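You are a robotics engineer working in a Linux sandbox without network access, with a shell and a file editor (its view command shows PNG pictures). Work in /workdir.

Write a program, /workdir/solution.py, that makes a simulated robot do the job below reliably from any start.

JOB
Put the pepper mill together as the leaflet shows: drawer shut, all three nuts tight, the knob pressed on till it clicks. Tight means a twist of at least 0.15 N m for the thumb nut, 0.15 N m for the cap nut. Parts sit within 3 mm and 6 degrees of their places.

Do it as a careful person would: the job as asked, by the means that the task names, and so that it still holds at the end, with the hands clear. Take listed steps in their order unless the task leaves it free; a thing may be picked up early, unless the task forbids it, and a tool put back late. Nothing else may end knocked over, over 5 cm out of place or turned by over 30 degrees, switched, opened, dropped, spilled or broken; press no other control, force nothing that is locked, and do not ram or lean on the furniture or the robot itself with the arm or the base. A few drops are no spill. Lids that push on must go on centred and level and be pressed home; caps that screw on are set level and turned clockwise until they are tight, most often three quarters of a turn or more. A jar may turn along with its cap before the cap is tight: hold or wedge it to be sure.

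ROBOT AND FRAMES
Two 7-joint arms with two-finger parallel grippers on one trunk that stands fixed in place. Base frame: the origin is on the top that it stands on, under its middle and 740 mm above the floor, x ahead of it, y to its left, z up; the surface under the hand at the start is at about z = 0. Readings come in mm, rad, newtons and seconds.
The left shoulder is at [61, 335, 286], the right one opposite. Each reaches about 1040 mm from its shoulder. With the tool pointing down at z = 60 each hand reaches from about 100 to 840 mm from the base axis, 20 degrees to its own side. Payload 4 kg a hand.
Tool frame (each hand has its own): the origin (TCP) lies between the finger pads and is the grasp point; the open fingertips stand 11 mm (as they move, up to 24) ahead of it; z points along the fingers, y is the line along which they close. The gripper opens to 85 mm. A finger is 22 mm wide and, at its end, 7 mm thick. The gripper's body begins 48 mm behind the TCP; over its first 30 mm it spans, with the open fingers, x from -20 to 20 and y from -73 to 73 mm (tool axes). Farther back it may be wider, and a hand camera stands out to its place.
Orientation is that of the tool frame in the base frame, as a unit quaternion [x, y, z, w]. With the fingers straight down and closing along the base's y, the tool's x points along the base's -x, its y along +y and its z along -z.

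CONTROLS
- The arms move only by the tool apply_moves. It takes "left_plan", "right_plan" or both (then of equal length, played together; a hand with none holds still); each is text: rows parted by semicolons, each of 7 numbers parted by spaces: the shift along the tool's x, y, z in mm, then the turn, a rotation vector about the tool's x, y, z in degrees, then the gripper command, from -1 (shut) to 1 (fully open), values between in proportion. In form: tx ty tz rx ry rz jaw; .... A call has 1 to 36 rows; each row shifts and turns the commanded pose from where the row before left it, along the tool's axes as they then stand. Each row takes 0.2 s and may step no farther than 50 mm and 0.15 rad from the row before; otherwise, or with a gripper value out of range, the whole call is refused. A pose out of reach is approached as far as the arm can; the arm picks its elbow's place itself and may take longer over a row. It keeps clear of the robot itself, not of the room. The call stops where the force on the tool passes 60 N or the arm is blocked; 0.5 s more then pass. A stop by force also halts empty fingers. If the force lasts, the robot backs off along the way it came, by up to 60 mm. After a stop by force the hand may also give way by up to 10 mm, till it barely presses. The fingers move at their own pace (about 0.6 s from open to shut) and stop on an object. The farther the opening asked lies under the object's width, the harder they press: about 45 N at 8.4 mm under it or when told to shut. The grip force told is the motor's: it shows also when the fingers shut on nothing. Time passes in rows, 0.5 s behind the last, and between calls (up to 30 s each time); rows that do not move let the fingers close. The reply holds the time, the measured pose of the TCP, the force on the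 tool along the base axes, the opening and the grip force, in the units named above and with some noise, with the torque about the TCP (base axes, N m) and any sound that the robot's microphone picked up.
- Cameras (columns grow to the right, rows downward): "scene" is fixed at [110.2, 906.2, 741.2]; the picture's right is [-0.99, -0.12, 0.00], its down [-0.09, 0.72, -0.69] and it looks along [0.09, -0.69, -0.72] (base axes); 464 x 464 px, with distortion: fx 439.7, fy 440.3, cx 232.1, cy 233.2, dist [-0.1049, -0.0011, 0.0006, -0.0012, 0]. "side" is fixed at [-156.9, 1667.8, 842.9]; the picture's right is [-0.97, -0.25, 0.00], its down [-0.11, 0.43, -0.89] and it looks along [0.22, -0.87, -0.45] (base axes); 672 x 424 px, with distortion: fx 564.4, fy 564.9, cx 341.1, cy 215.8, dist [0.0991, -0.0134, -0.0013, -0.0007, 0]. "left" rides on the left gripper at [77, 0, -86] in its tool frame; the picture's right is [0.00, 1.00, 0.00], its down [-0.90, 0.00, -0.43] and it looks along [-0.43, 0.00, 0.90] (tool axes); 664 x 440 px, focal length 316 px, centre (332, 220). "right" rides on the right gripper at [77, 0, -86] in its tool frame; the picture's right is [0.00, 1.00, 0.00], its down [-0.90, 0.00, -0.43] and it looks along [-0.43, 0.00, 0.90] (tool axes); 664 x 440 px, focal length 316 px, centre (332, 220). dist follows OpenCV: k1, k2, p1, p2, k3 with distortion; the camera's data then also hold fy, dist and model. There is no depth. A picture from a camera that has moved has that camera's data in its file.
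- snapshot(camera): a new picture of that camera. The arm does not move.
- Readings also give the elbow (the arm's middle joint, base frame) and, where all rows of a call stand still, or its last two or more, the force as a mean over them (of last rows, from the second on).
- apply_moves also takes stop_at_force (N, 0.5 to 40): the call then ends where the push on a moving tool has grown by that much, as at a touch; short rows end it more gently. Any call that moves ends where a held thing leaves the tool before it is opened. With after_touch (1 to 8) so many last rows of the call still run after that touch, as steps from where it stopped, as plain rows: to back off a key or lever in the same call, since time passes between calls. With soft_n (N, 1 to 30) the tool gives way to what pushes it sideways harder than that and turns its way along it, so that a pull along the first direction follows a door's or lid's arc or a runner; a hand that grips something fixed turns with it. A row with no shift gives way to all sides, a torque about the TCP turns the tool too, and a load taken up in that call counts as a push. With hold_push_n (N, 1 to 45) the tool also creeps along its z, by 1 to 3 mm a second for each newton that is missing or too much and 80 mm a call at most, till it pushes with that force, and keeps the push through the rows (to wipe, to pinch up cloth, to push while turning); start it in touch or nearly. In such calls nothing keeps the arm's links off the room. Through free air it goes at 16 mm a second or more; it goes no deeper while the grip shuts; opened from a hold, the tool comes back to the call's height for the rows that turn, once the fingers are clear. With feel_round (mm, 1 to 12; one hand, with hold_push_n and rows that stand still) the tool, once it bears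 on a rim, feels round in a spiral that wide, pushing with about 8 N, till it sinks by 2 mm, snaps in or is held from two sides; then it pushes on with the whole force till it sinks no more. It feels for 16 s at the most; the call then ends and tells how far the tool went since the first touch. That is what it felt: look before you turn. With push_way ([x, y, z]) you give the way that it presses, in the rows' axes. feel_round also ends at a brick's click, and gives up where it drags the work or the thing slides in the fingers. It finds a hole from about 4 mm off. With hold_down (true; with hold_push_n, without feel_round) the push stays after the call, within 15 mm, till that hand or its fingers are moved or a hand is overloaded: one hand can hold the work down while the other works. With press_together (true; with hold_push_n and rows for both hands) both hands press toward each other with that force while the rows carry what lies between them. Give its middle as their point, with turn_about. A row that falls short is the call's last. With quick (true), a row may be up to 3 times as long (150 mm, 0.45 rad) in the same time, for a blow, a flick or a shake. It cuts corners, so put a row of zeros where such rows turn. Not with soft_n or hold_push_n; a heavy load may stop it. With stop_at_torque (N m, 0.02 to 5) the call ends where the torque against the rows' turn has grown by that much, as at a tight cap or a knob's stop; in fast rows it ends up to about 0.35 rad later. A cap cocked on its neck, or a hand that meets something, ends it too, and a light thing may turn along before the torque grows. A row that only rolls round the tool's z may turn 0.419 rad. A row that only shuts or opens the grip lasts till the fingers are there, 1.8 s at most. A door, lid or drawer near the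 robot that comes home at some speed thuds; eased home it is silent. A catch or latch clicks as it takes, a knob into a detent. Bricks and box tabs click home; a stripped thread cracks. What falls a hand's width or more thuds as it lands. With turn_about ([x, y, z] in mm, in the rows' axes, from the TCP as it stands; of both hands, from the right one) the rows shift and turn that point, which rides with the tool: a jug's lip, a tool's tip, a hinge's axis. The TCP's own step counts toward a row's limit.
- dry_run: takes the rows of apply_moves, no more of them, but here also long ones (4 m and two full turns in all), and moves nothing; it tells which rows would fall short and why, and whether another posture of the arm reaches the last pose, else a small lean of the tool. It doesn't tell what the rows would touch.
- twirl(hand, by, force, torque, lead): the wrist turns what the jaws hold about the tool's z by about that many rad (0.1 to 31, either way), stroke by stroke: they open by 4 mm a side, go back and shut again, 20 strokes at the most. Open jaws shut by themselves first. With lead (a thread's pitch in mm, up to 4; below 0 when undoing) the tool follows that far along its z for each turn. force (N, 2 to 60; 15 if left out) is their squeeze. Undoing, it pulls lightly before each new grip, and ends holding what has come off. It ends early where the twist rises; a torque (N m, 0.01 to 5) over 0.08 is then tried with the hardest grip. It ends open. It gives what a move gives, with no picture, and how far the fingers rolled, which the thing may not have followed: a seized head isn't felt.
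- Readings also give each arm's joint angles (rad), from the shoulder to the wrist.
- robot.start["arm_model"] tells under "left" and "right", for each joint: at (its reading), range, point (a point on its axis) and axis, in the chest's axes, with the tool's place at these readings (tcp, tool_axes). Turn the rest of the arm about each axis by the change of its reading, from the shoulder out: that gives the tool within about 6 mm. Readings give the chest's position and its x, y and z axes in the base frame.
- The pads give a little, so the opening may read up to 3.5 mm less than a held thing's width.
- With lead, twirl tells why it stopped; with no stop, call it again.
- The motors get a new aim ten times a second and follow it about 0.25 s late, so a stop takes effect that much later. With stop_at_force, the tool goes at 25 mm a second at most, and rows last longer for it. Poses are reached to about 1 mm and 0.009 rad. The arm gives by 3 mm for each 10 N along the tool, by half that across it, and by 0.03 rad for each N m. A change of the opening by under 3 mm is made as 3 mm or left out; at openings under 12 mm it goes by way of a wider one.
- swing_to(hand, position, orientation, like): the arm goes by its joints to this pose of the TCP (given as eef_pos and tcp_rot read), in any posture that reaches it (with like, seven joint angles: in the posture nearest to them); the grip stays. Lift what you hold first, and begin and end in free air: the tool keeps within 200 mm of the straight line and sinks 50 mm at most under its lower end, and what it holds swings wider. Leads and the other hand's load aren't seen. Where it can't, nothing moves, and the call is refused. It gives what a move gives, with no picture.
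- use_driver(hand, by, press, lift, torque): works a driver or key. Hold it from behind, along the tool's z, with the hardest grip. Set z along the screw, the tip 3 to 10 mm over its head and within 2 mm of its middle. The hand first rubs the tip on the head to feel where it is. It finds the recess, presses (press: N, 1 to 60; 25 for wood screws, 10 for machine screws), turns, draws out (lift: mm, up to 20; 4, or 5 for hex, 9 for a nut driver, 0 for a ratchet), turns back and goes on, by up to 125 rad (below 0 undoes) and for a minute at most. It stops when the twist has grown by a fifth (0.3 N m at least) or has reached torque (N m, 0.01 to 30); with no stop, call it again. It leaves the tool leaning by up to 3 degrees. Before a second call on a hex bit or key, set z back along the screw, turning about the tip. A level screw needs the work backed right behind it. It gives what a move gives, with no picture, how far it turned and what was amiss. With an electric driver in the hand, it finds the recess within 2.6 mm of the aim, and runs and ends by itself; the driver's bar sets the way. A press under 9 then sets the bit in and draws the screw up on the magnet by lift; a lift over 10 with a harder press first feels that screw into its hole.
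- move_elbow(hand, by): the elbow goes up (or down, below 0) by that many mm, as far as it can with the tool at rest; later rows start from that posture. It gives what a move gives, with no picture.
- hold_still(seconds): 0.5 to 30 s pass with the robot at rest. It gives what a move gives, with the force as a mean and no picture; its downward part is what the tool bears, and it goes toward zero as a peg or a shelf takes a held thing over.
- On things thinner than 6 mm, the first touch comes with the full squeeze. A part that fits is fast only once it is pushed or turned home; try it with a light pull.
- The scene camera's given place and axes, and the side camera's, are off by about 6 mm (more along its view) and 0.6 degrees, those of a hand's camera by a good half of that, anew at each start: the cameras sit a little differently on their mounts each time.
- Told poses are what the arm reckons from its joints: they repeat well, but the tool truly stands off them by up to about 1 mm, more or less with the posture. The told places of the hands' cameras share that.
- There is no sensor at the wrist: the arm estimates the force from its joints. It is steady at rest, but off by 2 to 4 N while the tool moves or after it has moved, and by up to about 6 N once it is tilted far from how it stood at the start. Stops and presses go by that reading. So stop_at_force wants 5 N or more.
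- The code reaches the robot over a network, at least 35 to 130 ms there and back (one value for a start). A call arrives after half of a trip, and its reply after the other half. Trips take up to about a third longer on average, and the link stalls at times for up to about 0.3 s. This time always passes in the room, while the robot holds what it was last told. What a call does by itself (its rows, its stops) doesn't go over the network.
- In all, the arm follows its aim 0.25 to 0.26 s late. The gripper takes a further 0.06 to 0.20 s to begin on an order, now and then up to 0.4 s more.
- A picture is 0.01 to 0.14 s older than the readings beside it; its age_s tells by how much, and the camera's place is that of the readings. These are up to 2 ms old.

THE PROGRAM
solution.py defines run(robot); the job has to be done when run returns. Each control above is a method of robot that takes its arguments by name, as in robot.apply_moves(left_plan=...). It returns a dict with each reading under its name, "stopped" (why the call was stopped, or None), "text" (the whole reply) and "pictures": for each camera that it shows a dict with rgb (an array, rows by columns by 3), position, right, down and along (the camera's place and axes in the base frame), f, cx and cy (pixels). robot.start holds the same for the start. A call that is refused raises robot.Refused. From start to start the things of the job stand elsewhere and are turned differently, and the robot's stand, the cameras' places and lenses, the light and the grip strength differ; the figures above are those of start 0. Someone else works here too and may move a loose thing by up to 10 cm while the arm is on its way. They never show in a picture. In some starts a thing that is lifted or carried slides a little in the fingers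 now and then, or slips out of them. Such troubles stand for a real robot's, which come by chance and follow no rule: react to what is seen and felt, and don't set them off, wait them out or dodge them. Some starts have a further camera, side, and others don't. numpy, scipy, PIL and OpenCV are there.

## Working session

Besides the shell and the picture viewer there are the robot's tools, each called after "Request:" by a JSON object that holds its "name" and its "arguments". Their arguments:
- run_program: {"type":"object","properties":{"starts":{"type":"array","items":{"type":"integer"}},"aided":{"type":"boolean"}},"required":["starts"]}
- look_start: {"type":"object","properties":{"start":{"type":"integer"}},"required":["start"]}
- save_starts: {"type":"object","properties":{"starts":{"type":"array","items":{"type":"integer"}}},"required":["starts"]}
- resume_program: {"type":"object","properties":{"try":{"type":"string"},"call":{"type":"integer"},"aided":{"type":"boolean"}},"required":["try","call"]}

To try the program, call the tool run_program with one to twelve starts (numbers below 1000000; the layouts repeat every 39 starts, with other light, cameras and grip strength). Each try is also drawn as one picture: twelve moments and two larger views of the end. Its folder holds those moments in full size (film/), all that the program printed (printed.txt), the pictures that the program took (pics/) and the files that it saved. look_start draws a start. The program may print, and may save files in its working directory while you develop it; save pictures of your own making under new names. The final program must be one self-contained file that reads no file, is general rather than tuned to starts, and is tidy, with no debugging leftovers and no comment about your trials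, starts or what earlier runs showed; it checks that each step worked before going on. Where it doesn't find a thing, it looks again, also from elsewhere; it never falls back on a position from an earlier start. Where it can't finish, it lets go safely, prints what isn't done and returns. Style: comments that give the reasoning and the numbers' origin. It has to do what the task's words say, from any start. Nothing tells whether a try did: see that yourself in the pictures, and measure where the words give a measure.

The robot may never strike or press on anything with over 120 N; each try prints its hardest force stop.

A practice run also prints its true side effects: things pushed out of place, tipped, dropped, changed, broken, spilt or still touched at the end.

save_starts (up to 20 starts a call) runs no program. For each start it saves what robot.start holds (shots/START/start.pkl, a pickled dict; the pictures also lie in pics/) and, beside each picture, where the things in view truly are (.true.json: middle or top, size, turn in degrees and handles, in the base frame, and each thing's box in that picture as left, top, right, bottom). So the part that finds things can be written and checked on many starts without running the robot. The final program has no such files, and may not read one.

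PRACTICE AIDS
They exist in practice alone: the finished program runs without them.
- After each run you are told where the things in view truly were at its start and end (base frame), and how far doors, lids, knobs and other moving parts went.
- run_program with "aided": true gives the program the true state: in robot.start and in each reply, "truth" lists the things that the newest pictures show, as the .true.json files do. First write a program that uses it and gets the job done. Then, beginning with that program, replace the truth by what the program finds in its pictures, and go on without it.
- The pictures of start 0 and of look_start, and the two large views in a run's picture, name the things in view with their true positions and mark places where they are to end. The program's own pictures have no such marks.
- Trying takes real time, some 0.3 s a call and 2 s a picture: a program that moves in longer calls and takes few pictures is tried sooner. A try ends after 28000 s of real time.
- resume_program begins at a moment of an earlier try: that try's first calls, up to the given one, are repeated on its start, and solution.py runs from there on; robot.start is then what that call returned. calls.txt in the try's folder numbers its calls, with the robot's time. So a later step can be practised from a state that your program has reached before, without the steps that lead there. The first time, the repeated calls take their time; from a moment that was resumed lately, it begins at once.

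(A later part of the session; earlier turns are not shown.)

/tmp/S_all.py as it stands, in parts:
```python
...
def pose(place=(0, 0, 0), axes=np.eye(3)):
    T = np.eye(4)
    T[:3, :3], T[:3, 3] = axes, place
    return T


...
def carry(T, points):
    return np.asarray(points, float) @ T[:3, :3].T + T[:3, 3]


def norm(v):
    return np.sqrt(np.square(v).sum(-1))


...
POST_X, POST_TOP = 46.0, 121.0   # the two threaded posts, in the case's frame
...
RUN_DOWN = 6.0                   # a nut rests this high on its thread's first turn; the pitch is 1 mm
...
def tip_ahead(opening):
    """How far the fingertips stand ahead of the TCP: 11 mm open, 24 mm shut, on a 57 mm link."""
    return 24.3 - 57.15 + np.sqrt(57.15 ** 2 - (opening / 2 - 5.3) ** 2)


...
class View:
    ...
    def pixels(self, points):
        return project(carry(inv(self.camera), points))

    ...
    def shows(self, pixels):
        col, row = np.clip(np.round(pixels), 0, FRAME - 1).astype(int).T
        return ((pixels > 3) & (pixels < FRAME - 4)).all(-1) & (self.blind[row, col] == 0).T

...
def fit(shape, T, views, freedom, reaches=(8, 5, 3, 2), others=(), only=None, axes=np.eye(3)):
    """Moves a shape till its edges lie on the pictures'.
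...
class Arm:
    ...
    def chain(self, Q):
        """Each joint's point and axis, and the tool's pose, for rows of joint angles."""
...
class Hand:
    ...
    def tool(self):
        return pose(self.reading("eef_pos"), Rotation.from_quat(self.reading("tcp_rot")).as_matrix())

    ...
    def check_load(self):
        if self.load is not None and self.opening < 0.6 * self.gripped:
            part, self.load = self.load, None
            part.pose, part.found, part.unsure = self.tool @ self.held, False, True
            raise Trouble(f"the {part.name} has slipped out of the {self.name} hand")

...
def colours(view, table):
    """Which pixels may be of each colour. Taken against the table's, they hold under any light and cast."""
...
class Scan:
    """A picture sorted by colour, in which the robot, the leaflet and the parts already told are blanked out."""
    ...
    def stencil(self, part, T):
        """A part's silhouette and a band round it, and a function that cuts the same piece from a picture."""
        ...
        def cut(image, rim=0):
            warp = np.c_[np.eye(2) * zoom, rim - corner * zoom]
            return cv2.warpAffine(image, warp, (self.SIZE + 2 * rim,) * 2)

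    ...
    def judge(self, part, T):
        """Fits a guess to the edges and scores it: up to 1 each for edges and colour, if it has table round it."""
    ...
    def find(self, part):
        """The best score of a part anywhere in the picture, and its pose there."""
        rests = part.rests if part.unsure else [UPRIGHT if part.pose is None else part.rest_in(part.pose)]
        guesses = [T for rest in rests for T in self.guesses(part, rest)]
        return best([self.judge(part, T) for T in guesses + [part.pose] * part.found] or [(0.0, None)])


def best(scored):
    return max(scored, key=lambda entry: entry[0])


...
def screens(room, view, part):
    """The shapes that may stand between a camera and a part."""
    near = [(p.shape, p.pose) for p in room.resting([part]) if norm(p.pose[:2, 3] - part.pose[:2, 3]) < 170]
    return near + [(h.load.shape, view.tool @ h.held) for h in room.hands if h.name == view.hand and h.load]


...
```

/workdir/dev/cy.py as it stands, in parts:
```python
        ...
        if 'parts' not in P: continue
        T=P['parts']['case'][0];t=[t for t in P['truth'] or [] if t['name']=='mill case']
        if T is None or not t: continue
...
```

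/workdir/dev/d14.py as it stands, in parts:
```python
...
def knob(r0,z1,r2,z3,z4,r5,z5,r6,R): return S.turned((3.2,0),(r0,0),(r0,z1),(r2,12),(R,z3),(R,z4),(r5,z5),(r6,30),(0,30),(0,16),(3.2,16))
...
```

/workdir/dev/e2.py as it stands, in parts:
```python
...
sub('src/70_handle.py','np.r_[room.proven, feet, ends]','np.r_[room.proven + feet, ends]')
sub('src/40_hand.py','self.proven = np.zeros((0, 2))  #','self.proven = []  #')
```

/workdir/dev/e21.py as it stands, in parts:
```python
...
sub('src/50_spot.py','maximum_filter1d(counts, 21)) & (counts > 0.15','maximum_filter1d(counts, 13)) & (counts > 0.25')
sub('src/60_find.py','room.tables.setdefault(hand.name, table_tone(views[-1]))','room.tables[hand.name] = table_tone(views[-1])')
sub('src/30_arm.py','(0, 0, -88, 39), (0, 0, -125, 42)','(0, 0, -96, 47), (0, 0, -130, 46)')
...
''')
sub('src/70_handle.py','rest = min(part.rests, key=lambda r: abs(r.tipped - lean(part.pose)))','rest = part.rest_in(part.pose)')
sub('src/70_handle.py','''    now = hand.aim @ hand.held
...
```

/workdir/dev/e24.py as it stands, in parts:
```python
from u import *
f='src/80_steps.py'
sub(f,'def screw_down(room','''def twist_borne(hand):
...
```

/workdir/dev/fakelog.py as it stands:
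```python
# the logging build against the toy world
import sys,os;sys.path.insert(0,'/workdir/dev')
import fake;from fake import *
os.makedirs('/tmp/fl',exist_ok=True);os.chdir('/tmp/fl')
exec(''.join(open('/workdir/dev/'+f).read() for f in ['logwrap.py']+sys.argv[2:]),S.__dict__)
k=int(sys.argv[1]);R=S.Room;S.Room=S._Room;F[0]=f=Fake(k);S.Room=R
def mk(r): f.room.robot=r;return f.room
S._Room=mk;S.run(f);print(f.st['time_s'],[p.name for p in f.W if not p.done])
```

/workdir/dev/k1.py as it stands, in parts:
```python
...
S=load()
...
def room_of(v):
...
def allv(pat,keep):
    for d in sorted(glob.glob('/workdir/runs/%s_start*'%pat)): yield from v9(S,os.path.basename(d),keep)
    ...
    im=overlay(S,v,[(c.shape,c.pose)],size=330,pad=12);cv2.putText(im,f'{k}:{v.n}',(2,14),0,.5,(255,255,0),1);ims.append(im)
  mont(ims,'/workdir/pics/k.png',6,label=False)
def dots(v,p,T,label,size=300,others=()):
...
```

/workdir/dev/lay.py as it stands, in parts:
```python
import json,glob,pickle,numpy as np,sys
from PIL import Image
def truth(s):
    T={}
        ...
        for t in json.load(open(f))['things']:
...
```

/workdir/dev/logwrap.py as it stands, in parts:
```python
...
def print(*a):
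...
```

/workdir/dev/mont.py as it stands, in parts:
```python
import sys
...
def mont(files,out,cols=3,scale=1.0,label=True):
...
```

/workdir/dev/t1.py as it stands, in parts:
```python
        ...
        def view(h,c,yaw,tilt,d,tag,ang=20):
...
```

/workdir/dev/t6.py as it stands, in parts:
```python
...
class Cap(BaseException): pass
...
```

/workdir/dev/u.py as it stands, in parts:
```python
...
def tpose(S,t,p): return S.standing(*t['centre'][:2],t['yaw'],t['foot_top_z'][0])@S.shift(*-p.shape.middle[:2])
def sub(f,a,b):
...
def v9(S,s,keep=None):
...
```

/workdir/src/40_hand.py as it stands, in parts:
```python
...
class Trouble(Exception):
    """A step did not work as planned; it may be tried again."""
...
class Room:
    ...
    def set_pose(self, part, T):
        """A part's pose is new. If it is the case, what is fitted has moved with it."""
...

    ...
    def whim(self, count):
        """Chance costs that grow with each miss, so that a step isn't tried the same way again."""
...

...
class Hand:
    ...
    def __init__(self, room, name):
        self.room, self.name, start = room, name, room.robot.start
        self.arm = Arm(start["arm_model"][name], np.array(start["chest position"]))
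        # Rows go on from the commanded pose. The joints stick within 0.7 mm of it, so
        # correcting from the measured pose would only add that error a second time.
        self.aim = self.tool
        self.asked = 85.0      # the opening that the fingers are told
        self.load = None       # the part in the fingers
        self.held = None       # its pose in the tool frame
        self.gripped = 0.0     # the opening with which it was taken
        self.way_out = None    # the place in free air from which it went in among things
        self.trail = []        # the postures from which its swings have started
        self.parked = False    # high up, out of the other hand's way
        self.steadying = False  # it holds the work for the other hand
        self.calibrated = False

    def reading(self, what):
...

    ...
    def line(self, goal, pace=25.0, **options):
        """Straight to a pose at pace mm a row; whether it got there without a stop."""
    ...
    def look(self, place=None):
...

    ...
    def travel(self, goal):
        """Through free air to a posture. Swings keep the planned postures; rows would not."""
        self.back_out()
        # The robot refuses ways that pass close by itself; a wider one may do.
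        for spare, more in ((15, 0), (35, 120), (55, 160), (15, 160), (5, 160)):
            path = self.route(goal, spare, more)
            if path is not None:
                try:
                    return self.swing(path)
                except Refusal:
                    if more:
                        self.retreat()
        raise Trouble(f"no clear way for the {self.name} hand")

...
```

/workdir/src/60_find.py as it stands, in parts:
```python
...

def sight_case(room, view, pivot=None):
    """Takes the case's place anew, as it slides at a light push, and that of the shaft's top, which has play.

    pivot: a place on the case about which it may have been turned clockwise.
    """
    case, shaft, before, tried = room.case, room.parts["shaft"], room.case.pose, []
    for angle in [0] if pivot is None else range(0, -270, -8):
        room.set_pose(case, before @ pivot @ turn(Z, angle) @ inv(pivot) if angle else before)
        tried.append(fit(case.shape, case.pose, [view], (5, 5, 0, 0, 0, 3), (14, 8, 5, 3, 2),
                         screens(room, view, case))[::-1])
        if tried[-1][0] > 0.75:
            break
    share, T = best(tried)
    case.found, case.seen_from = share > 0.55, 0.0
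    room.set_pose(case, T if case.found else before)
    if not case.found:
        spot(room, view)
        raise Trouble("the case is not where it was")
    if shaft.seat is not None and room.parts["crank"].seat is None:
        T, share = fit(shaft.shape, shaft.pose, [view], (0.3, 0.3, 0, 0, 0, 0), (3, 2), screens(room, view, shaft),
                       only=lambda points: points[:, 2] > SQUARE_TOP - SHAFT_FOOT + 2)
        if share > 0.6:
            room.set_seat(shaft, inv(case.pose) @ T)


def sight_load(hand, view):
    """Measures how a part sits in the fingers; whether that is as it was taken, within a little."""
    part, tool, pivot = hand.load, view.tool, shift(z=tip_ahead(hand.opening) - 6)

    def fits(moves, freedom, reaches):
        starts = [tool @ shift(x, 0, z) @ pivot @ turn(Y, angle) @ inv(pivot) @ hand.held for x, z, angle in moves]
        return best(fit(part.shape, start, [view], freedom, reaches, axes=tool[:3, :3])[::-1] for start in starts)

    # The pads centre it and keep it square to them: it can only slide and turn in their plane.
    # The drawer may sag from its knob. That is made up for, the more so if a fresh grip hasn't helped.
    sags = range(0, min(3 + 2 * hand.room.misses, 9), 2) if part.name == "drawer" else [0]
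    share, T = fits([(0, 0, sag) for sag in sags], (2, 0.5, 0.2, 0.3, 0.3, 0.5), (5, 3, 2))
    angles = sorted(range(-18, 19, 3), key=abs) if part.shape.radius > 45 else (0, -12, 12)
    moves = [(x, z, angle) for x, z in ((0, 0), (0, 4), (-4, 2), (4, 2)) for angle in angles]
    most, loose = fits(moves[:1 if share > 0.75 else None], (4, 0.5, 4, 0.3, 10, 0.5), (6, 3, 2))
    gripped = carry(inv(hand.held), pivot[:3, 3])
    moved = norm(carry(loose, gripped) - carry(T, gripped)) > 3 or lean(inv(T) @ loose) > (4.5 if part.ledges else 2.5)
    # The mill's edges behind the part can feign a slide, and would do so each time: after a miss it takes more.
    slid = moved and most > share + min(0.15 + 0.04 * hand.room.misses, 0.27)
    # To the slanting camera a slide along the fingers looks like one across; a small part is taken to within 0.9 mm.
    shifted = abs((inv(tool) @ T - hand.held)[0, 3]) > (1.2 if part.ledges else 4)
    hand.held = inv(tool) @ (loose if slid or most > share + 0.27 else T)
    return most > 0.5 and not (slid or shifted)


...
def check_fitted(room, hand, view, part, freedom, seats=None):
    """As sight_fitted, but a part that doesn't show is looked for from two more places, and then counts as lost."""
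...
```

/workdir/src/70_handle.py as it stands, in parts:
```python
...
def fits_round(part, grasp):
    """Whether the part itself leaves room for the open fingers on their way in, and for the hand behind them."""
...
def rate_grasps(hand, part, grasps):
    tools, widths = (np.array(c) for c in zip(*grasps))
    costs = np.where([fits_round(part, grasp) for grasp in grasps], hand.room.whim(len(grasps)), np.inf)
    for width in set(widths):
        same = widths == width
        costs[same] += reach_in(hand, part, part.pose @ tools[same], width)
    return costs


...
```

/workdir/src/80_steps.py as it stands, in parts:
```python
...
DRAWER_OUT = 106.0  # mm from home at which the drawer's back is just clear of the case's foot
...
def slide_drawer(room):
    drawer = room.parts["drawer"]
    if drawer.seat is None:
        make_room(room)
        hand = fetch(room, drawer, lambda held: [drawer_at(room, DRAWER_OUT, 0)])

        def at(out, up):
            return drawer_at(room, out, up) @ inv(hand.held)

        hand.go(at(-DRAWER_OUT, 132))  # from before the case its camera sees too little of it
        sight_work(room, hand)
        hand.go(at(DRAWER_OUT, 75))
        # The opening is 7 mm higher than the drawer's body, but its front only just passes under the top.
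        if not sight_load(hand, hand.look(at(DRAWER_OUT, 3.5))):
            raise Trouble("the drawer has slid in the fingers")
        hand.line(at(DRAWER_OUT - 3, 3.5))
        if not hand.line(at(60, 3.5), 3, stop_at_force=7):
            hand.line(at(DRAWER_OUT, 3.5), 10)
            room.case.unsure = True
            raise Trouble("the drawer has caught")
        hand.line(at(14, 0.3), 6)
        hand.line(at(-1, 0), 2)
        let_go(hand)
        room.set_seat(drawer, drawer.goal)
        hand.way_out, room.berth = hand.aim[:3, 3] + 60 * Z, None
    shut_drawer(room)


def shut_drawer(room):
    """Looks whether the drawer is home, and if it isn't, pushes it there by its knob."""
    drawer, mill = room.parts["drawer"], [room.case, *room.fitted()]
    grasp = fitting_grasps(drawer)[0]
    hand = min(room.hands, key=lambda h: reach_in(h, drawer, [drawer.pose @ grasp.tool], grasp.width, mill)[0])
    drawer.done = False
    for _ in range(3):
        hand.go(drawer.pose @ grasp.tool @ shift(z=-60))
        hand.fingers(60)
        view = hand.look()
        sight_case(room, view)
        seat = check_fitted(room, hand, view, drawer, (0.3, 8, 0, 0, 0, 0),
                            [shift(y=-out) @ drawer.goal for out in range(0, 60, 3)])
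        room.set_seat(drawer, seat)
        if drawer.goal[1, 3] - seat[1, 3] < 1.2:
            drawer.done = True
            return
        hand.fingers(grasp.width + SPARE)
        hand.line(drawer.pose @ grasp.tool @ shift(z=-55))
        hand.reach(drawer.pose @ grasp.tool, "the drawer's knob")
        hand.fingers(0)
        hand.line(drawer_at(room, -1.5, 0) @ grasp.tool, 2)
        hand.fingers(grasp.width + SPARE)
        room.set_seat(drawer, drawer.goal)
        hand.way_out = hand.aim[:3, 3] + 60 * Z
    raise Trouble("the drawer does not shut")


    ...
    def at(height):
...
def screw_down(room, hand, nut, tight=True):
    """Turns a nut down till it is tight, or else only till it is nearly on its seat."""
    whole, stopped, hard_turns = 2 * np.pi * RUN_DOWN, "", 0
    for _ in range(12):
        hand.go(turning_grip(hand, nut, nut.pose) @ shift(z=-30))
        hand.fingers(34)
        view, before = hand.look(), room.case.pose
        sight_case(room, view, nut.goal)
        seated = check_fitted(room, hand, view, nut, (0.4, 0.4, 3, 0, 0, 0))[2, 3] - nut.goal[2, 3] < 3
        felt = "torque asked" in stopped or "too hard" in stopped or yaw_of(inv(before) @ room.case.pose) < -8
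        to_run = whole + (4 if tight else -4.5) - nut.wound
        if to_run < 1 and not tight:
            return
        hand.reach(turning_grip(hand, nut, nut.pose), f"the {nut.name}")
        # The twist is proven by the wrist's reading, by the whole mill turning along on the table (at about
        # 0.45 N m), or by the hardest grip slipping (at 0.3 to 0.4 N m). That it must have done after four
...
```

View /workdir/pics/show.png

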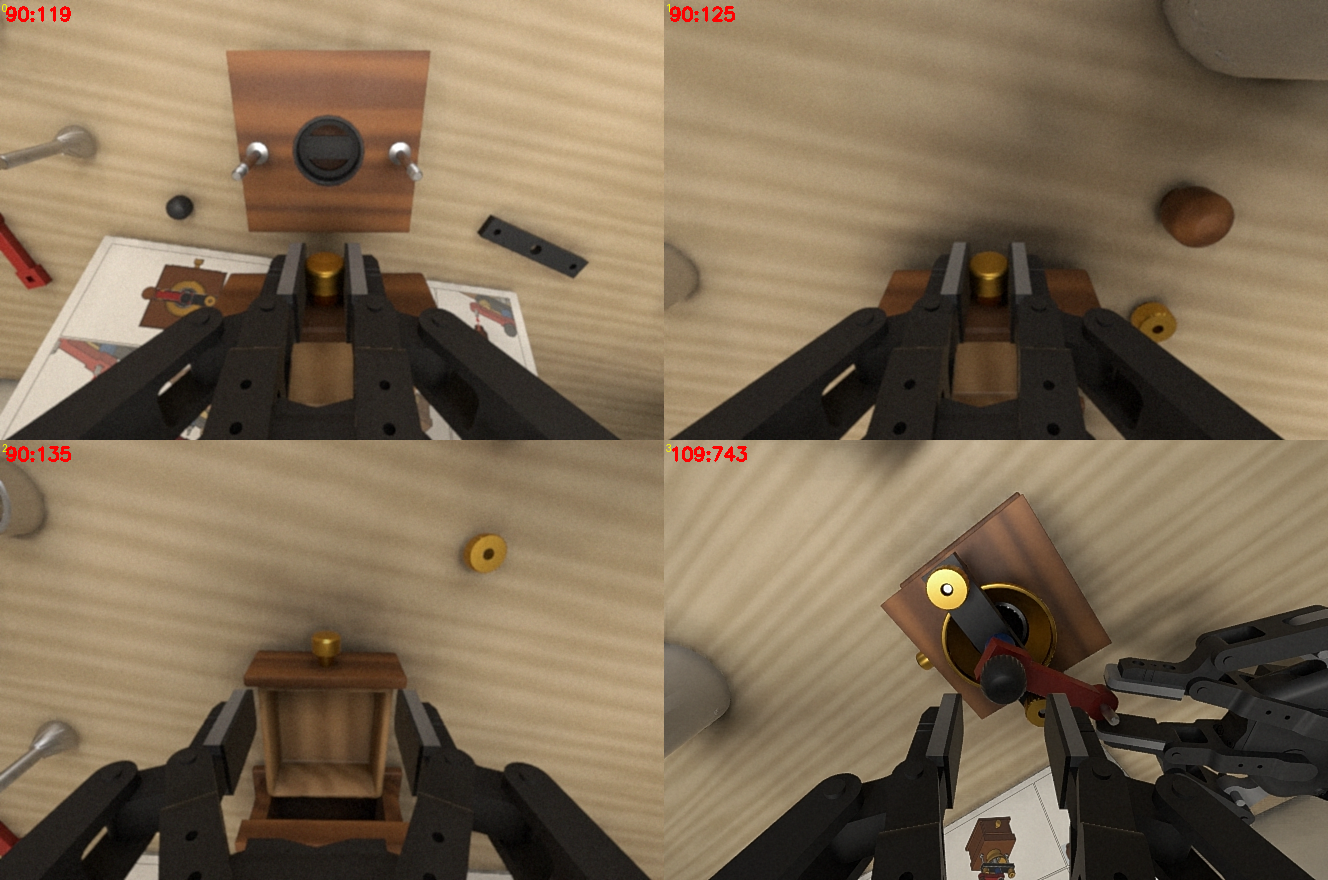

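```bash
cd /workdir/dev && cat /tmp/cy.txt; sed -n 1,141p ../src/30_arm.py | grep -n -A12 "LEAFLET_\|def from_leaflet" | head -60; cat > q1.py <<'E'
from k1 import *
ims=[]
for v in v9(S,'016_start90',lambda P:P['n']>=135):
    room=room_of(v);c=room.case
    t=[t for t in v.P['truth'] or [] if t['name']=='mill case']
    if not t: continue
    T=tpose(S,t[0],c);px=v.pixels(S.carry(T,c.shape.bulk))
    if not v.shows(px[None])[0]: continue
    room.parts['drawer'].seat=None
    sc=S.Scan(room,v);inside,band,cut,_=sc.stencil(c,T);sh=cut(1-sc.view.blind);tb=cut(sc.colours['table'].astype(np.uint8))*sh
    f=sc.find(c)
    print(v.n,px.round(),'seen %.2f around %.2f table %.2f'%((inside*sh).sum(),(band*sh).sum(),(band*tb).sum()),'judge %.2f'%sc.judge(c,T)[0],'find %.2f'%f[0],'edges %.2f'%S.fit(c.shape,T,[v],(6,6,0,0,0,6),(6,4,2))[1])
    im=v.rgb.copy();im[sc.view.blind>0]=im[sc.view.blind>0]*.5+np.array([0,0,90]);cv2.putText(im,str(v.n),(4,24),0,.8,(255,255,0),2);ims.append(cv2.resize(im,None,fx=.6,fy=.6))
mont(ims[:9],'/workdir/pics/k.png',3,label=False)
E
python3 q1.py
```

```text
016_start109 752 -96 -6.0 ['attempt', 'fit_cap', 'screw_down']
016_start109 766 174 -6.0 ['attempt', 'fit_cap', 'screw_down']
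118:LEAFLET_HALF, LEAFLET_TOP, LEAFLET_DEEP = 210.0, np.array([152.0, 264.0]), 193.0
119-
120-
121:def from_leaflet(points, leaflet):
122-    """Distance from the leaflet with its stand, and from the wall that it stands before."""
123-    x, y, z = np.moveaxis(carry(inv(leaflet), points), -1, 0)
124:    run = unit(LEAFLET_TOP)
125:    wedge = np.max([run[0] * z - run[1] * x, np.abs(y) - LEAFLET_HALF, z - LEAFLET_TOP[1], -x], 0)
126:    return np.minimum(wedge, LEAFLET_DEEP + 25 - x)
127-
128-
129-def from_part(points, part):
130-    p = carry(inv(part.pose), points)
131-    shape = part.shape
132-    if part.name == "case":
133-        p[..., 0] = np.abs(p[..., 0])
134-        return np.min([from_box(p, shape.low, np.array([62, 62, 10])),
135-                       from_box(p, np.array([-59, -59, 0]), np.array([59, 59, 70])),
136-                       from_rod(p, (POST_X, 0, 70), (POST_X, 0, POST_TOP - 3), 3)], 0)
137-    if part.name == "shaft":
138-        return np.minimum(from_rod(p, (0, 0, 10), (0, 0, 86), 5), norm(p - (0, 0, 8)) - 15)
139 [262. 179.] seen 0.67 around 0.56 table 0.45 judge 0.00 find 0.92 edges 0.71
142 [252. 289.] seen 0.62 around 0.54 table 0.40 judge 0.00 find 1.01 edges 0.71
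146 [66. 24.] seen 0.28 around 0.17 table 0.16 judge 0.00 find 0.00 edges 0.80
150 [ 48. 236.] seen 0.54 around 0.47 table 0.35 judge 0.00 find 1.13 edges 0.86
154 [135. 225.] seen 0.56 around 0.44 table 0.29 judge 0.00 find 1.02 edges 0.68
161 [202.  78.] seen 0.66 around 0.57 table 0.45 judge 0.00 find 1.11 edges 0.92
165 [ 47. 306.] seen 0.41 around 0.32 table 0.19 judge 0.00 find 1.16 edges 0.62
174 [577. 159.] seen 0.60 around 0.51 table 0.39 judge 0.00 find 1.08 edges 0.91
194 [536. 320.] seen 0.16 around 0.03 table 0.03 judge 0.00 find 0.00 edges 0.92
197 [342.  55.] seen 0.68 around 0.57 table 0.46 judge 0.00 find 1.01 edges 0.96
200 [ 97. 146.] seen 0.59 around 0.52 table 0.41 judge 0.00 find 1.04 edges 0.90
203 [139. 312.] seen 0.14 around 0.04 table 0.04 judge 0.00 find 1.15 edges 0.88
213 [171. 162.] seen 0.66 around 0.54 table 0.39 judge 0.00 find 1.05 edges 0.67
228 [480.  87.] seen 0.67 around 0.57 table 0.45 judge 0.00 find 1.06 edges 0.92
238 [401. 179.] seen 0.84 around 0.65 table 0.50 judge 1.52 find 1.07 edges 0.66
241 [276. 124.] seen 0.75 around 0.59 table 0.44 judge 0.00 find 1.09 edges 0.70
245 [ 48. 318.] seen 0.32 around 0.26 table 0.16 judge 0.00 find 0.00 edges 0.85
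253 [164. 238.] seen 0.59 around 0.35 table 0.30 judge 0.00 find 0.00 edges 0.90
257 [387. 124.] seen 0.83 around 0.64 table 0.49 judge 1.57 find 1.11 edges 0.72
261 [231. 264.] seen 0.55 around 0.42 table 0.29 judge 0.00 find 1.11 edges 0.93
264 [337. 180.] seen 0.71 around 0.60 table 0.48 judge 0.00 find 1.01 edges 0.81
268 [509. 247.] seen 0.62 around 0.37 table 0.36 judge 0.00 find 0.00 edges 0.89
271 [430. 200.] seen 0.72 around 0.59 table 0.48 judge 0.00 find 1.24 edges 0.88
275 [104. 308.] seen 0.31 around 0.14 table 0.14 judge 0.00 find 0.00 edges 0.87
```

View /workdir/pics/k.png

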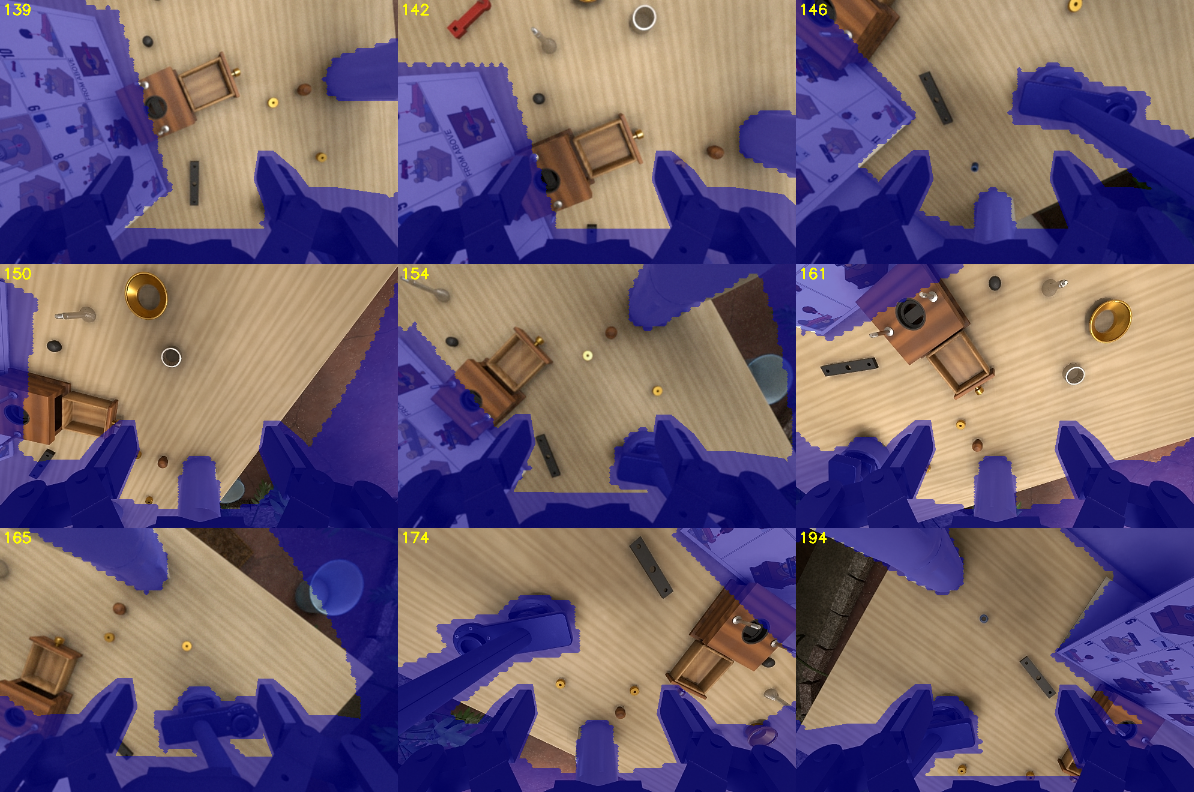

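```bash
cd /workdir/dev && cat > q2.py <<'E'
from k1 import *
from S_ import *
E
cat > q2.py <<'E'
from k1 import *
shift,turn,inv,Y=S.shift,S.turn,S.inv,S.Y
rows=[]
for v in allv('01[1-6]',lambda P:'slide_drawer' in P['stack'] and P['stack'][-1] in('slide_drawer','sight_work') and any(l[0]=='drawer' for l in P['loads'].values())):
    room=room_of(v);h=[h for h in room.hands if h.load][0];p=h.load;tool=v.tool;pv=shift(z=S.tip_ahead(h.opening)-6)
    t=[t for t in v.P['truth'] or [] if t['name']=='mill drawer']
    if not t: continue
    t=t[0]
    st=lambda a:tool@pv@turn(Y,a)@inv(pv)@h.held
    f=[S.fit(p.shape,st(a),[v],(2,.5,.2,.3,.3,.5),(5,3,2),axes=tool[:3,:3]) for a in range(0,9)]
    e=[round(float(S.carry(T,p.shape.middle)[2]-t['centre'][2]),1) for T,_ in f];s=np.array([x for _,x in f])
    k=int(np.argmax(s-.02*np.arange(9)));k0=0 if s[0]>=s[2] else 2
    rows.append((e[k0],e[k]))
    if max(abs(e[k]),abs(e[k0]))>1.1: print(v.s,v.n,'tilt',t['tilt'],'now',k0,e[k0],'new',k,e[k],s.round(2))
r=np.array(rows);print(len(r),r.mean(0),r.std(0))
E
python3 q2.py
```

```text
013_start32 145 tilt 1 now 0 1.5 new 1 0.6 [0.84 0.88 0.67 0.75 0.62 0.56 0.32 0.32 0.32]
013_start56 116 tilt 5 now 2 2.2 new 4 -0.0 [0.52 0.51 0.54 0.71 0.87 0.8  0.68 0.57 0.49]
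013_start56 121 tilt 7 now 2 4.3 new 5 0.9 [0.48 0.48 0.58 0.54 0.58 0.86 0.79 0.76 0.74]
013_start56 176 tilt 2 now 0 1.7 new 1 0.9 [0.73 0.81 0.63 0.64 0.61 0.51 0.41 0.41 0.32]
013_start60 67 tilt 1 now 0 1.6 new 0 1.6 [0.83 0.84 0.56 0.59 0.42 0.35 0.32 0.3  0.23]
014_start51 116 tilt 1 now 0 1.4 new 0 1.4 [0.78 0.64 0.68 0.53 0.42 0.4  0.25 0.28 0.2 ]
014_start64 109 tilt 1 now 2 -1.6 new 2 -1.6 [0.84 0.82 0.9  0.69 0.56 0.42 0.43 0.34 0.35]
015_start68 131 tilt 6 now 2 3.3 new 4 1.0 [0.48 0.46 0.51 0.55 0.81 0.83 0.81 0.52 0.59]
016_start109 146 tilt 7 now 2 4.0 new 6 -0.1 [0.41 0.48 0.53 0.54 0.55 0.74 0.79 0.77 0.39]
016_start82 112 tilt 1 now 0 1.2 new 0 1.2 [0.86 0.88 0.72 0.65 0.49 0.48 0.49 0.34 0.34]
016_start90 125 tilt 4 now 2 2.0 new 4 -0.0 [0.6  0.66 0.67 0.79 0.81 0.79 0.79 0.66 0.56]
109 [0.53 0.25] [0.78 0.52]
```

```bash
cd /workdir/dev && cp -r ../src /tmp/src016 && cat > e17.py <<'E'
from u import *
sub('src/60_find.py','''def sight_case(room, view, pivot=None):
    """Takes the case's place anew, as it slides at a light push, and that of the shaft's top, which has play.

    pivot: a place on the case about which it may have been turned clockwise.
    """
    case, shaft, before, tried = room.case, room.parts["shaft"], room.case.pose, []
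    for angle in [0] if pivot is None else range(0, -270, -8):
        room.set_pose(case, before @ pivot @ turn(Z, angle) @ inv(pivot) if angle else before)
''','''def sight_case(room, view, moves=()):
    """Takes the case's place anew, as it slides at a light push, and that of the shaft's top, which has play.

    moves: larger ones, in its own frame, that the work on it may have brought about.
    """
    case, shaft, before, tried = room.case, room.parts["shaft"], room.case.pose, []
    for move in (np.eye(4), *moves):
        room.set_pose(case, before @ move)
''')
sub('src/60_find.py','''    # The pads centre it and keep it square to them: it can only slide and turn in their plane.
    # The drawer may sag from its knob. That is made up for, the more so if a fresh grip hasn't helped.
    sags = range(0, min(3 + 2 * hand.room.misses, 9), 2) if part.name == "drawer" else [0]
''','''    # The pads centre it and keep it square to them: it can only slide and turn in their plane.
    # The drawer may sag from its knob; up to 7 degrees are made up for by tilting the hand.
    sags = range(8) if part.name == "drawer" else [0]
''')
sub('src/80_steps.py','''        # The opening is 7 mm higher than the drawer's body, but its front only just passes under the top.
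        if not sight_load(hand, hand.look(at(DRAWER_OUT, 3.5))):
            raise Trouble("the drawer has slid in the fingers")
        hand.line(at(DRAWER_OUT - 3, 3.5))
        if not hand.line(at(60, 3.5), 3, stop_at_force=7):
            hand.line(at(DRAWER_OUT, 3.5), 10)
            room.case.unsure = True
            raise Trouble("the drawer has caught")
        hand.line(at(14, 0.3), 6)
''','''        if not sight_load(hand, hand.look(at(DRAWER_OUT, 8))):
            raise Trouble("the drawer has slid in the fingers")
        # The case's foot stands out by 3 mm, so a back end that still hangs low comes down on it from above.
        hand.line(at(DRAWER_OUT - 4.5, 8))
        free = hand.reading("ft_force")
        # The opening is 7 mm higher than the drawer's body, but its front only just passes under the top.
        hand.line(at(DRAWER_OUT - 4.5, 3), 2)
        unstopped = hand.line(at(80, 3), 3, stop_at_force=7)
        # The case gives way at 4 to 5 N, too little for a stop; the reading's own error is mostly under 3.
        if not unstopped or (free - hand.reading("ft_force")) @ room.case.pose[:3, 1] > 3.3 + 0.3 * room.misses:
            hand.line(at(DRAWER_OUT, 3), 10)
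            room.case.unsure = True
            raise Trouble("the drawer has caught")
        hand.line(at(14, 0.3), 6)
''')
sub('src/80_steps.py','''        view = hand.look()
        sight_case(room, view)
        seat = check_fitted(room, hand, view, drawer,''','''        view = hand.look()
        sight_case(room, view, [shift(y=pushed) for pushed in range(10, 111, 10)])
        seat = check_fitted(room, hand, view, drawer,''')
sub('src/80_steps.py','''    whole, stopped, hard_turns = 2 * np.pi * RUN_DOWN, "", 0
''','''    whole, stopped, hard_turns = 2 * np.pi * RUN_DOWN, "", 0
    # A tight thumb nut may take the mill round with it. The cap nut doesn't, as the shaft turns freely in the case.
    turns = [nut.goal @ turn(Z, -angle) @ inv(nut.goal) for angle in range(8, 270, 8) if POST_TOP in nut.ledges]
''')
sub('src/80_steps.py','sight_case(room, view, nut.goal)','sight_case(room, view, turns)')
sub('src/40_hand.py','''        self.trail = []        # the postures from which its swings have started
''','''        self.trail = []        # the postures from which its swings have started
        self.barred = []       # places to which it has found no way
''')
sub('src/40_hand.py','''        raise Trouble(f"no clear way for the {self.name} hand")''','''        self.barred.append(self.arm.chain(goal[None])[2][0, :3, 3])
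        raise Trouble(f"no clear way for the {self.name} hand")''')
sub('src/70_handle.py','''    tools, widths = (np.array(c) for c in zip(*grasps))
    costs = np.where([fits_round(part, grasp) for grasp in grasps], hand.room.whim(len(grasps)), np.inf)
''','''    tools, widths = (np.array(c) for c in zip(*grasps))
    costs = np.where([fits_round(part, grasp) for grasp in grasps], hand.room.whim(len(grasps)), np.inf)
    costs += 20 * sum(norm(place[:2] - part.pose[:2, 3]) < 100 for place in hand.barred)  # so the other hand tries
''')
E
python3 e17.py; grep -n "sight_case" ../src/*.py; grep -h -B1 "fitted cap nut" ../runs/01[3-6]*/log.txt | grep "# case" | sed 's/.*case \[\([0-9.]*\).*moved \[\([^]]*\)\].*/\1 \2/' | sort -n | head -12
```

```text
../src/60_find.py:187:def sight_case(room, view, moves=()):
../src/60_find.py:255:    sight_case(room, view)
../src/80_steps.py:155:    sight_case(room, view)
../src/80_steps.py:203:        sight_case(room, view, [shift(y=pushed) for pushed in range(10, 111, 10)])
../src/80_steps.py:274:    sight_case(room, view)
../src/80_steps.py:327:        sight_case(room, view, turns)
../src/80_steps.py:370:    sight_case(room, hand.look())
0.56 -0.23, -0.48, -0.03
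0.57 -0.07, 0.17, -89.96
0.64 -0.15, 0.19, -0.01
0.64 -0.16, 0.24, -0.09
0.69 -0.45, 0.42, -0.01
0.69 0.5, -0.03, -90.0
0.7 -0.13, -0.51, -0.15
0.7 0.34, 0.22, -0.2
0.71 0.21, -0.3, -0.03
0.72 -0.1, 0.17, -0.03
0.73 -0.01, -0.44, 0.02
0.73 -0.03, 0.04, 0.1
```

```bash
cd /workdir/dev && cat > q3.py <<'E'
from k1 import *
for v in allv('01[1-6]',lambda P:P['stack'][-1]=='shut_drawer'):
    room=room_of(v);c=room.case;b=c.pose;o=[]
    for y in range(0,111,10):
        room.set_pose(c,b@S.shift(y=y));T,s=S.fit(c.shape,c.pose,[v],(5,5,0,0,0,3),(14,8,5,3,2),S.screens(room,v,c));o.append((round(s,2),round((S.inv(b)@T)[1,3])))
    far=max([x for x in o if abs(x[1]-o[0][1])>3]+[(0,0)])
    if o[0][0]<.8 or far[0]>.75: print(v.s,v.n,o[0],far)
E
python3 q3.py
```

```text
011_start24 97 (0.79, 7) (0.43, 67)
011_start24 108 (0.76, 1) (0.41, 57)
011_start24 690 (0.71, 1) (0.49, 58)
013_start35 570 (0.72, 1) (0.52, 97)
013_start45 566 (0.77, 1) (0.47, 57)
013_start56 131 (0.35, -4) (0.96, 101)
013_start60 558 (0.75, 1) (0.43, 13)
014_start57 624 (0.72, 0) (0.43, 95)
014_start62 633 (0.76, 0) (0.47, 95)
015_start85 121 (0.75, 1) (0.45, 37)
015_start85 705 (0.73, 0) (0.58, 31)
016_start66 678 (0.77, 0) (0.55, 114)
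016_start82 122 (0.74, 6) (0.45, 66)
016_start82 133 (0.78, 1) (0.34, 105)
016_start84 549 (0.73, 0) (0.58, 120)
016_start88 592 (0.79, 1) (0.42, 14)
016_start89 126 (0.74, 5) (0.35, 61)
016_start89 137 (0.75, 0) (0.31, 54)
016_start89 688 (0.71, 1) (0.61, 53)
016_start90 135 (0.36, -4) (0.88, 100)
016_start95 680 (0.74, 0) (0.44, 95)
```

```bash
cd /workdir/dev && cat > e18.py <<'E'
from u import *
sub('src/60_find.py','''    share, T = best(tried)
    case.found, case.seen_from''','''    share, T = best(tried) if best(tried)[0] > tried[0][0] + 0.1 else tried[0]  # parallel edges fit in part anywhere
    case.found, case.seen_from''')
E
python3 e18.py; cd ..; for f in runs/01[0-6]_start*/log.txt; do grep -q DROP $f && continue; grep -B3 "slipped out" $f | grep -E '^[0-9]+ [0-9]+s|slipped' | awk -v f=${f:5:12} '/slipped/{print f, l, $0; l=""; next}{l=l " | " $1 " " $3 " " $5 $6 $7}' | sed 's/# PRINT//; s/has slipped out of the//' | cut -c1-220; done
```

```text
010_start7/l  | 56 apply [261.8,-269.3,125.3] | 57 swing [308.7,-224.2,125.5] | 58 swing [331.2,-199.7,129.2]     make_room: the case  left hand
010_start7/l  | 135 apply [231.6,-387.6,27.3] | 136 apply [239.9,-380.7,66.6] | 137 swing [224.7,-291.0,66.4]     stack: the ring burr  left hand
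011_start24/  | 513 apply [211.3,-299.3,36.9] | 514 apply {'stop_at_force':6}[211.9,-299.4,     fit_cap: the cap nut  right hand
011_start28/  | 155 apply [180.3,-294.5,36.3] | 156 apply [179.6,-293.9,75.6] | 157 swing [283.3,-236.0,161.0]     stack: the hopper  left hand
011_start30/  | 402 apply [325.1,-200.4,27.0] | 403 apply [324.8,-200.6,67.4] | 404 swing [242.8,-132.1,240.5]     stack: the spacer  right hand
011_start32/  | 255 apply [312.6,171.4,26.0] | 256 apply [312.3,172.2,66.1] | 257 swing [386.7,21.3,121.7]     stack: the bridge  left hand
011_start32/  | 482 apply {'stop_at_force':10}[172.2,-288.3, | 483 apply [171.7,-289.2,27.9] | 484 apply [171.9,-288.7,67.8]     fit_cap: the cap nut  left hand
013_start32/  | 54 apply {'stop_at_force':10}[298.5,-279.6, | 55 apply [298.8,-279.5,42.5] | 56 apply [298.5,-279.3,82.3]     make_room: the hopper  left hand
013_start32/  | 179 apply [184.2,-381.8,29.9] | 180 apply [191.6,-374.2,69.0] | 181 swing [348.7,-299.9,66.6]     stack: the ring burr  left hand
013_start40/  | 53 apply [247.4,33.9,31.7] | 54 apply [247.8,33.6,72.5] | 55 swing [346.0,-189.3,72.5]     make_room: the ring burr  left hand
013_start40/  | 149 apply [345.4,-180.9,34.1] | 150 apply [345.6,-180.6,74.8] | 151 swing [359.0,-119.5,114.5]     stack: the ring burr  right hand
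013_start60/  | 138 apply [179.0,-437.9,40.7] | 139 apply [183.2,-427.7,78.4] | 140 swing [219.2,-332.7,77.4]     stack: the hopper  left hand
014_start51/  | 137 apply [379.3,-388.6,34.4] | 138 apply [379.2,-388.3,74.1] | 139 swing [296.6,-200.3,239.9]     stack: the ring burr  right hand
014_start51/  | 190 apply [504.6,-270.2,118.5] | 191 swing [504.3,-269.8,220.5] | 192 swing [442.4,-214.0,222.8]     stack: the shaft  right hand
014_start64/  | 189 apply [325.5,-319.8,35.8] | 190 apply [325.4,-319.7,76.3] | 191 swing [325.7,-173.4,138.5]     stack: the hopper  right hand
015_start68/  | 97 apply [400.0,253.1,37.9] | 98 apply [400.0,253.3,78.4] | 99 swing [386.1,181.0,98.9]     slide_drawer: the drawer  left hand
015_start68/  | 565 apply {'stop_at_force':10}[421.6,-148.3, | 566 apply [421.6,-148.3,27.7] | 567 apply [421.7,-148.5,68.4]     fit_cap: the cap nut  left hand
015_start70/  | 75 apply [80.9,132.6,42.6] | 76 apply [81.3,132.7,82.3] | 77 swing [106.5,151.8,106.5]     make_room: the drawer  right hand
015_start77/  | 86 apply {'stop_at_force':10}[221.5,12.8, | 87 apply [221.5,12.9,34.2] | 88 apply [221.8,12.6,74.6]     stack: the ring burr  left hand
015_start77/  | 289 apply [397.1,205.2,27.9] | 290 apply [396.5,205.4,68.9] | 291 swing [388.8,44.8,147.6]     thumb_nuts: the thumb nut 2  left hand
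015_start77/  | 578 apply [165.3,283.3,27.4] | 579 apply [165.3,282.6,67.0] | 580 swing [199.3,263.1,82.9]     stack: the spacer  right hand
015_start85/  | 232 apply [142.2,135.7,25.8] | 233 apply [142.4,135.3,65.9] | 234 swing [286.7,28.2,122.9]     stack: the bridge  right hand
016_start109  | 365 apply [318.0,-40.9,28.3] | 366 apply [317.6,-40.6,69.0] | 367 swing [289.4,-45.6,150.3]     thumb_nuts: the thumb nut 1  left hand
016_start109  | 849 apply [-55.9,-312.6,33.4] | 850 apply [-73.2,-302.7,68.1] | 851 swing [-73.2,-302.8,67.9]     fit_knob: the knob  right hand
016_start89/  | 173 apply [218.3,-546.9,77.8] | 174 apply [217.8,-546.9,118.4] | 175 swing [278.3,-511.4,133.9]     stack: the shaft  right hand
016_start89/  | 218 apply [245.2,-415.7,39.7] | 219 apply [254.8,-411.9,78.1] | 220 swing [363.8,-425.0,79.0]     stack: the hopper  right hand
```

```bash
cd /workdir && cat > dev/t8.py <<'E'
def stack(room,name): raise Cap()
E
python3 dev/fakelog.py 0 t6.py && python3 dev/fake.py 5 9 31 && cat src/*.py dev/logwrap.py dev/t6.py dev/t8.py > solution.py
```

```text
1353.1803657514147 ['case']
5 err 1.6 t1413 calls 510 snaps 114 cpu 26 wall (14, 167) hoppL drawR drawL ringR shafR hoppL bridL30 bridR thumL thumR spacR15 spacR shafL shafL shafL cranR cap L knobR30 knobL
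9 err 1.6 t1305 calls 452 snaps 104 cpu 16 wall (22, 106) bridL drawL drawL ringR shafR hoppR bridL thumL thumL spacL shafR shafR cranL cap R15 cap R knobR
31 err 1.6 t1487 calls 553 snaps 121 cpu 33 wall (27, 420) drawR caseL drawR drawL ringR15 ringL shafL hoppL bridL thumL thumL spacR shafL shafL cranR30 cranL cap R15 cap L cranL knobL knobL
```

Request:
{"name": "run_program", "arguments": {"starts": [90,56,109,68], "aided": true}}

```text
start 90: the program ran to its end; ended at 292 s after 159 calls; force stops 0; side effects: none; picture: runs/017_start90/film.png
truly, at the start (base frame, mm): mill case middle [311.0, -145.0, 61.0], turned -41.0 degrees; mill drawer middle [158.0, -60.0, 20.0], turned -163.0 degrees; ring burr middle [379.0, -388.0, 11.0], turned -173.0 degrees; burr shaft middle [505.0, -270.0, 46.0], turned -117.0 degrees; hopper middle [491.0, -392.0, 15.0], turned 139.0 degrees; bridge bar middle [230.0, 58.0, 5.0], turned -61.0 degrees; spacer sleeve middle [130.0, 213.0, 9.0], turned 52.0 degrees; crank middle [649.0, -243.0, 12.0], turned -112.0 degrees; thumb nut middle [4.0, -151.0, 7.0], turned 179.0 degrees; thumb nut middle [175.0, -200.0, 7.0], turned -116.0 degrees; cap nut middle [478.0, -176.0, 10.0], turned 5.0 degrees; wooden knob middle [133.0, -256.0, 15.0], turned -128.0 degrees; leaflet middle [482.0, 19.0, 133.0], turned -45.0 degrees
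truly, at the end (base frame, mm): mill case middle [330.0, -144.0, 61.0], turned -37.0 degrees; mill drawer middle [317.0, -161.0, 30.0], turned -37.0 degrees; ring burr middle [379.0, -388.0, 11.0], turned -173.0 degrees; burr shaft middle [505.0, -270.0, 46.0], turned -117.0 degrees; hopper middle [491.0, -392.0, 15.0], turned 139.0 degrees; bridge bar middle [230.0, 58.0, 5.0], turned -61.0 degrees; spacer sleeve middle [130.0, 213.0, 9.0], turned 52.0 degrees; crank middle [649.0, -243.0, 12.0], turned -112.0 degrees; thumb nut middle [4.0, -151.0, 7.0], turned 179.0 degrees; thumb nut middle [175.0, -200.0, 7.0], turned -116.0 degrees; cap nut middle [478.0, -176.0, 10.0], turned 5.0 degrees; wooden knob middle [133.0, -256.0, 15.0], turned -128.0 degrees; leaflet middle [482.0, 19.0, 133.0], turned -45.0 degrees
slide_drawer: the drawer is not where it was
time cap

start 56: the program ran to its end; ended at 241 s after 143 calls; force stops 0; side effects: none; picture: runs/017_start56/film.png
truly, at the start (base frame, mm): mill case middle [277.0, -79.0, 61.0], turned -8.0 degrees; mill drawer middle [131.0, 108.0, 20.0], turned 101.0 degrees; ring burr middle [122.0, -34.0, 11.0], turned 81.0 degrees; burr shaft middle [20.0, -215.0, 46.0], turned 131.0 degrees; hopper middle [239.0, -232.0, 15.0], turned 119.0 degrees; bridge bar middle [180.0, 300.0, 5.0], turned -97.0 degrees; spacer sleeve middle [297.0, 58.0, 9.0], turned -83.0 degrees; crank middle [350.0, -289.0, 12.0], turned 65.0 degrees; thumb nut middle [259.0, 241.0, 7.0], turned -127.0 degrees; thumb nut middle [257.0, 151.0, 7.0], turned -162.0 degrees; cap nut middle [267.0, -398.0, 10.0], turned -39.0 degrees; wooden knob middle [149.0, -349.0, 15.0], turned -61.0 degrees; leaflet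 middle [510.0, -171.0, 133.0], turned -91.0 degrees
truly, at the end (base frame, mm): mill case middle [278.0, -74.0, 61.0], turned -9.0 degrees; mill drawer middle [275.0, -95.0, 30.0], turned -9.0 degrees; ring burr middle [122.0, -34.0, 11.0], turned 81.0 degrees; burr shaft middle [20.0, -215.0, 46.0], turned 131.0 degrees; hopper middle [100.0, -152.0, 15.0], turned 114.0 degrees; bridge bar middle [180.0, 300.0, 5.0], turned -97.0 degrees; spacer sleeve middle [297.0, 58.0, 9.0], turned -83.0 degrees; crank middle [350.0, -289.0, 12.0], turned 65.0 degrees; thumb nut middle [259.0, 241.0, 7.0], turned -127.0 degrees; thumb nut middle [257.0, 151.0, 7.0], turned -162.0 degrees; cap nut middle [267.0, -398.0, 10.0], turned -39.0 degrees; wooden knob middle [149.0, -349.0, 15.0], turned -61.0 degrees; leaflet middle [510.0, -171.0, 133.0], turned -91.0 degrees
time cap

start 109: the program ran to its end; ended at 310 s after 173 calls; force stops 0; side effects: none; picture: runs/017_start109/film.png
truly, at the start (base frame, mm): mill case middle [201.0, -185.0, 61.0], turned -4.0 degrees; mill drawer middle [178.0, 38.0, 20.0], turned -157.0 degrees; ring burr middle [217.0, -481.0, 11.0], turned 179.0 degrees; burr shaft middle [72.0, -134.0, 46.0], turned -117.0 degrees; hopper middle [307.0, -339.0, 15.0], turned -64.0 degrees; bridge bar middle [316.0, 131.0, 5.0], turned -120.0 degrees; spacer sleeve middle [221.0, 208.0, 9.0], turned 5.0 degrees; crank middle [152.0, -377.0, 12.0], turned -101.0 degrees; thumb nut middle [320.0, 35.0, 7.0], turned -99.0 degrees; thumb nut middle [318.0, -41.0, 7.0], turned 18.0 degrees; cap nut middle [274.0, -456.0, 10.0], turned -1.0 degrees; wooden knob middle [-48.0, -317.0, 15.0], turned 100.0 degrees;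 leaflet middle [486.0, -266.0, 133.0], turned -92.0 degrees
truly, at the end (base frame, mm): mill case middle [211.0, -27.0, 61.0], turned -5.0 degrees; mill drawer middle [209.0, -48.0, 30.0], turned -5.0 degrees; ring burr middle [217.0, -481.0, 11.0], turned 179.0 degrees; burr shaft middle [72.0, -134.0, 46.0], turned -117.0 degrees; hopper middle [307.0, -339.0, 15.0], turned -64.0 degrees; bridge bar middle [316.0, 131.0, 5.0], turned -120.0 degrees; spacer sleeve middle [221.0, 208.0, 9.0], turned 5.0 degrees; crank middle [152.0, -377.0, 12.0], turned -101.0 degrees; thumb nut middle [320.0, 35.0, 7.0], turned -99.0 degrees; thumb nut middle [318.0, -41.0, 7.0], turned 18.0 degrees; cap nut middle [274.0, -456.0, 10.0], turned -1.0 degrees; wooden knob middle [-48.0, -317.0, 15.0], turned 100.0 degrees; leaflet middle [486.0, -266.0, 133.0], turned -92.0 degrees
time cap

start 68: the program ran to its end; ended at 198 s after 117 calls; force stops 0; side effects: none; picture: runs/017_start68/film.png
truly, at the start (base frame, mm): mill case middle [191.0, -91.0, 61.0], turned -80.0 degrees; mill drawer middle [327.0, 228.0, 20.0], turned -141.0 degrees; ring burr middle [362.0, -152.0, 11.0], turned -162.0 degrees; burr shaft middle [111.0, -211.0, 46.0], turned -146.0 degrees; hopper middle [530.0, -223.0, 15.0], turned 158.0 degrees; bridge bar middle [303.0, 401.0, 5.0], turned -12.0 degrees; spacer sleeve middle [336.0, -1.0, 9.0], turned 123.0 degrees; crank middle [458.0, -39.0, 12.0], turned -73.0 degrees; thumb nut middle [178.0, 143.0, 7.0], turned 96.0 degrees; thumb nut middle [373.0, 39.0, 7.0], turned -5.0 degrees; cap nut middle [421.0, -148.0, 10.0], turned 110.0 degrees; wooden knob middle [334.0, -62.0, 15.0], turned 81.0 degrees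; leaflet middle [614.0, 86.0, 133.0], turned -90.0 degrees
truly, at the end (base frame, mm): mill case middle [210.0, -29.0, 61.0], turned -51.0 degrees; mill drawer middle [193.0, -43.0, 30.0], turned -51.0 degrees; ring burr middle [362.0, -152.0, 11.0], turned -162.0 degrees; burr shaft middle [111.0, -211.0, 46.0], turned -146.0 degrees; hopper middle [530.0, -223.0, 15.0], turned 158.0 degrees; bridge bar middle [303.0, 401.0, 5.0], turned -12.0 degrees; spacer sleeve middle [336.0, -1.0, 9.0], turned 123.0 degrees; crank middle [458.0, -39.0, 12.0], turned -73.0 degrees; thumb nut middle [178.0, 143.0, 7.0], turned 96.0 degrees; thumb nut middle [373.0, 39.0, 7.0], turned -5.0 degrees; cap nut middle [421.0, -148.0, 10.0], turned 110.0 degrees; wooden knob middle [334.0, -62.0, 15.0], turned 81.0 degrees
time cap
```

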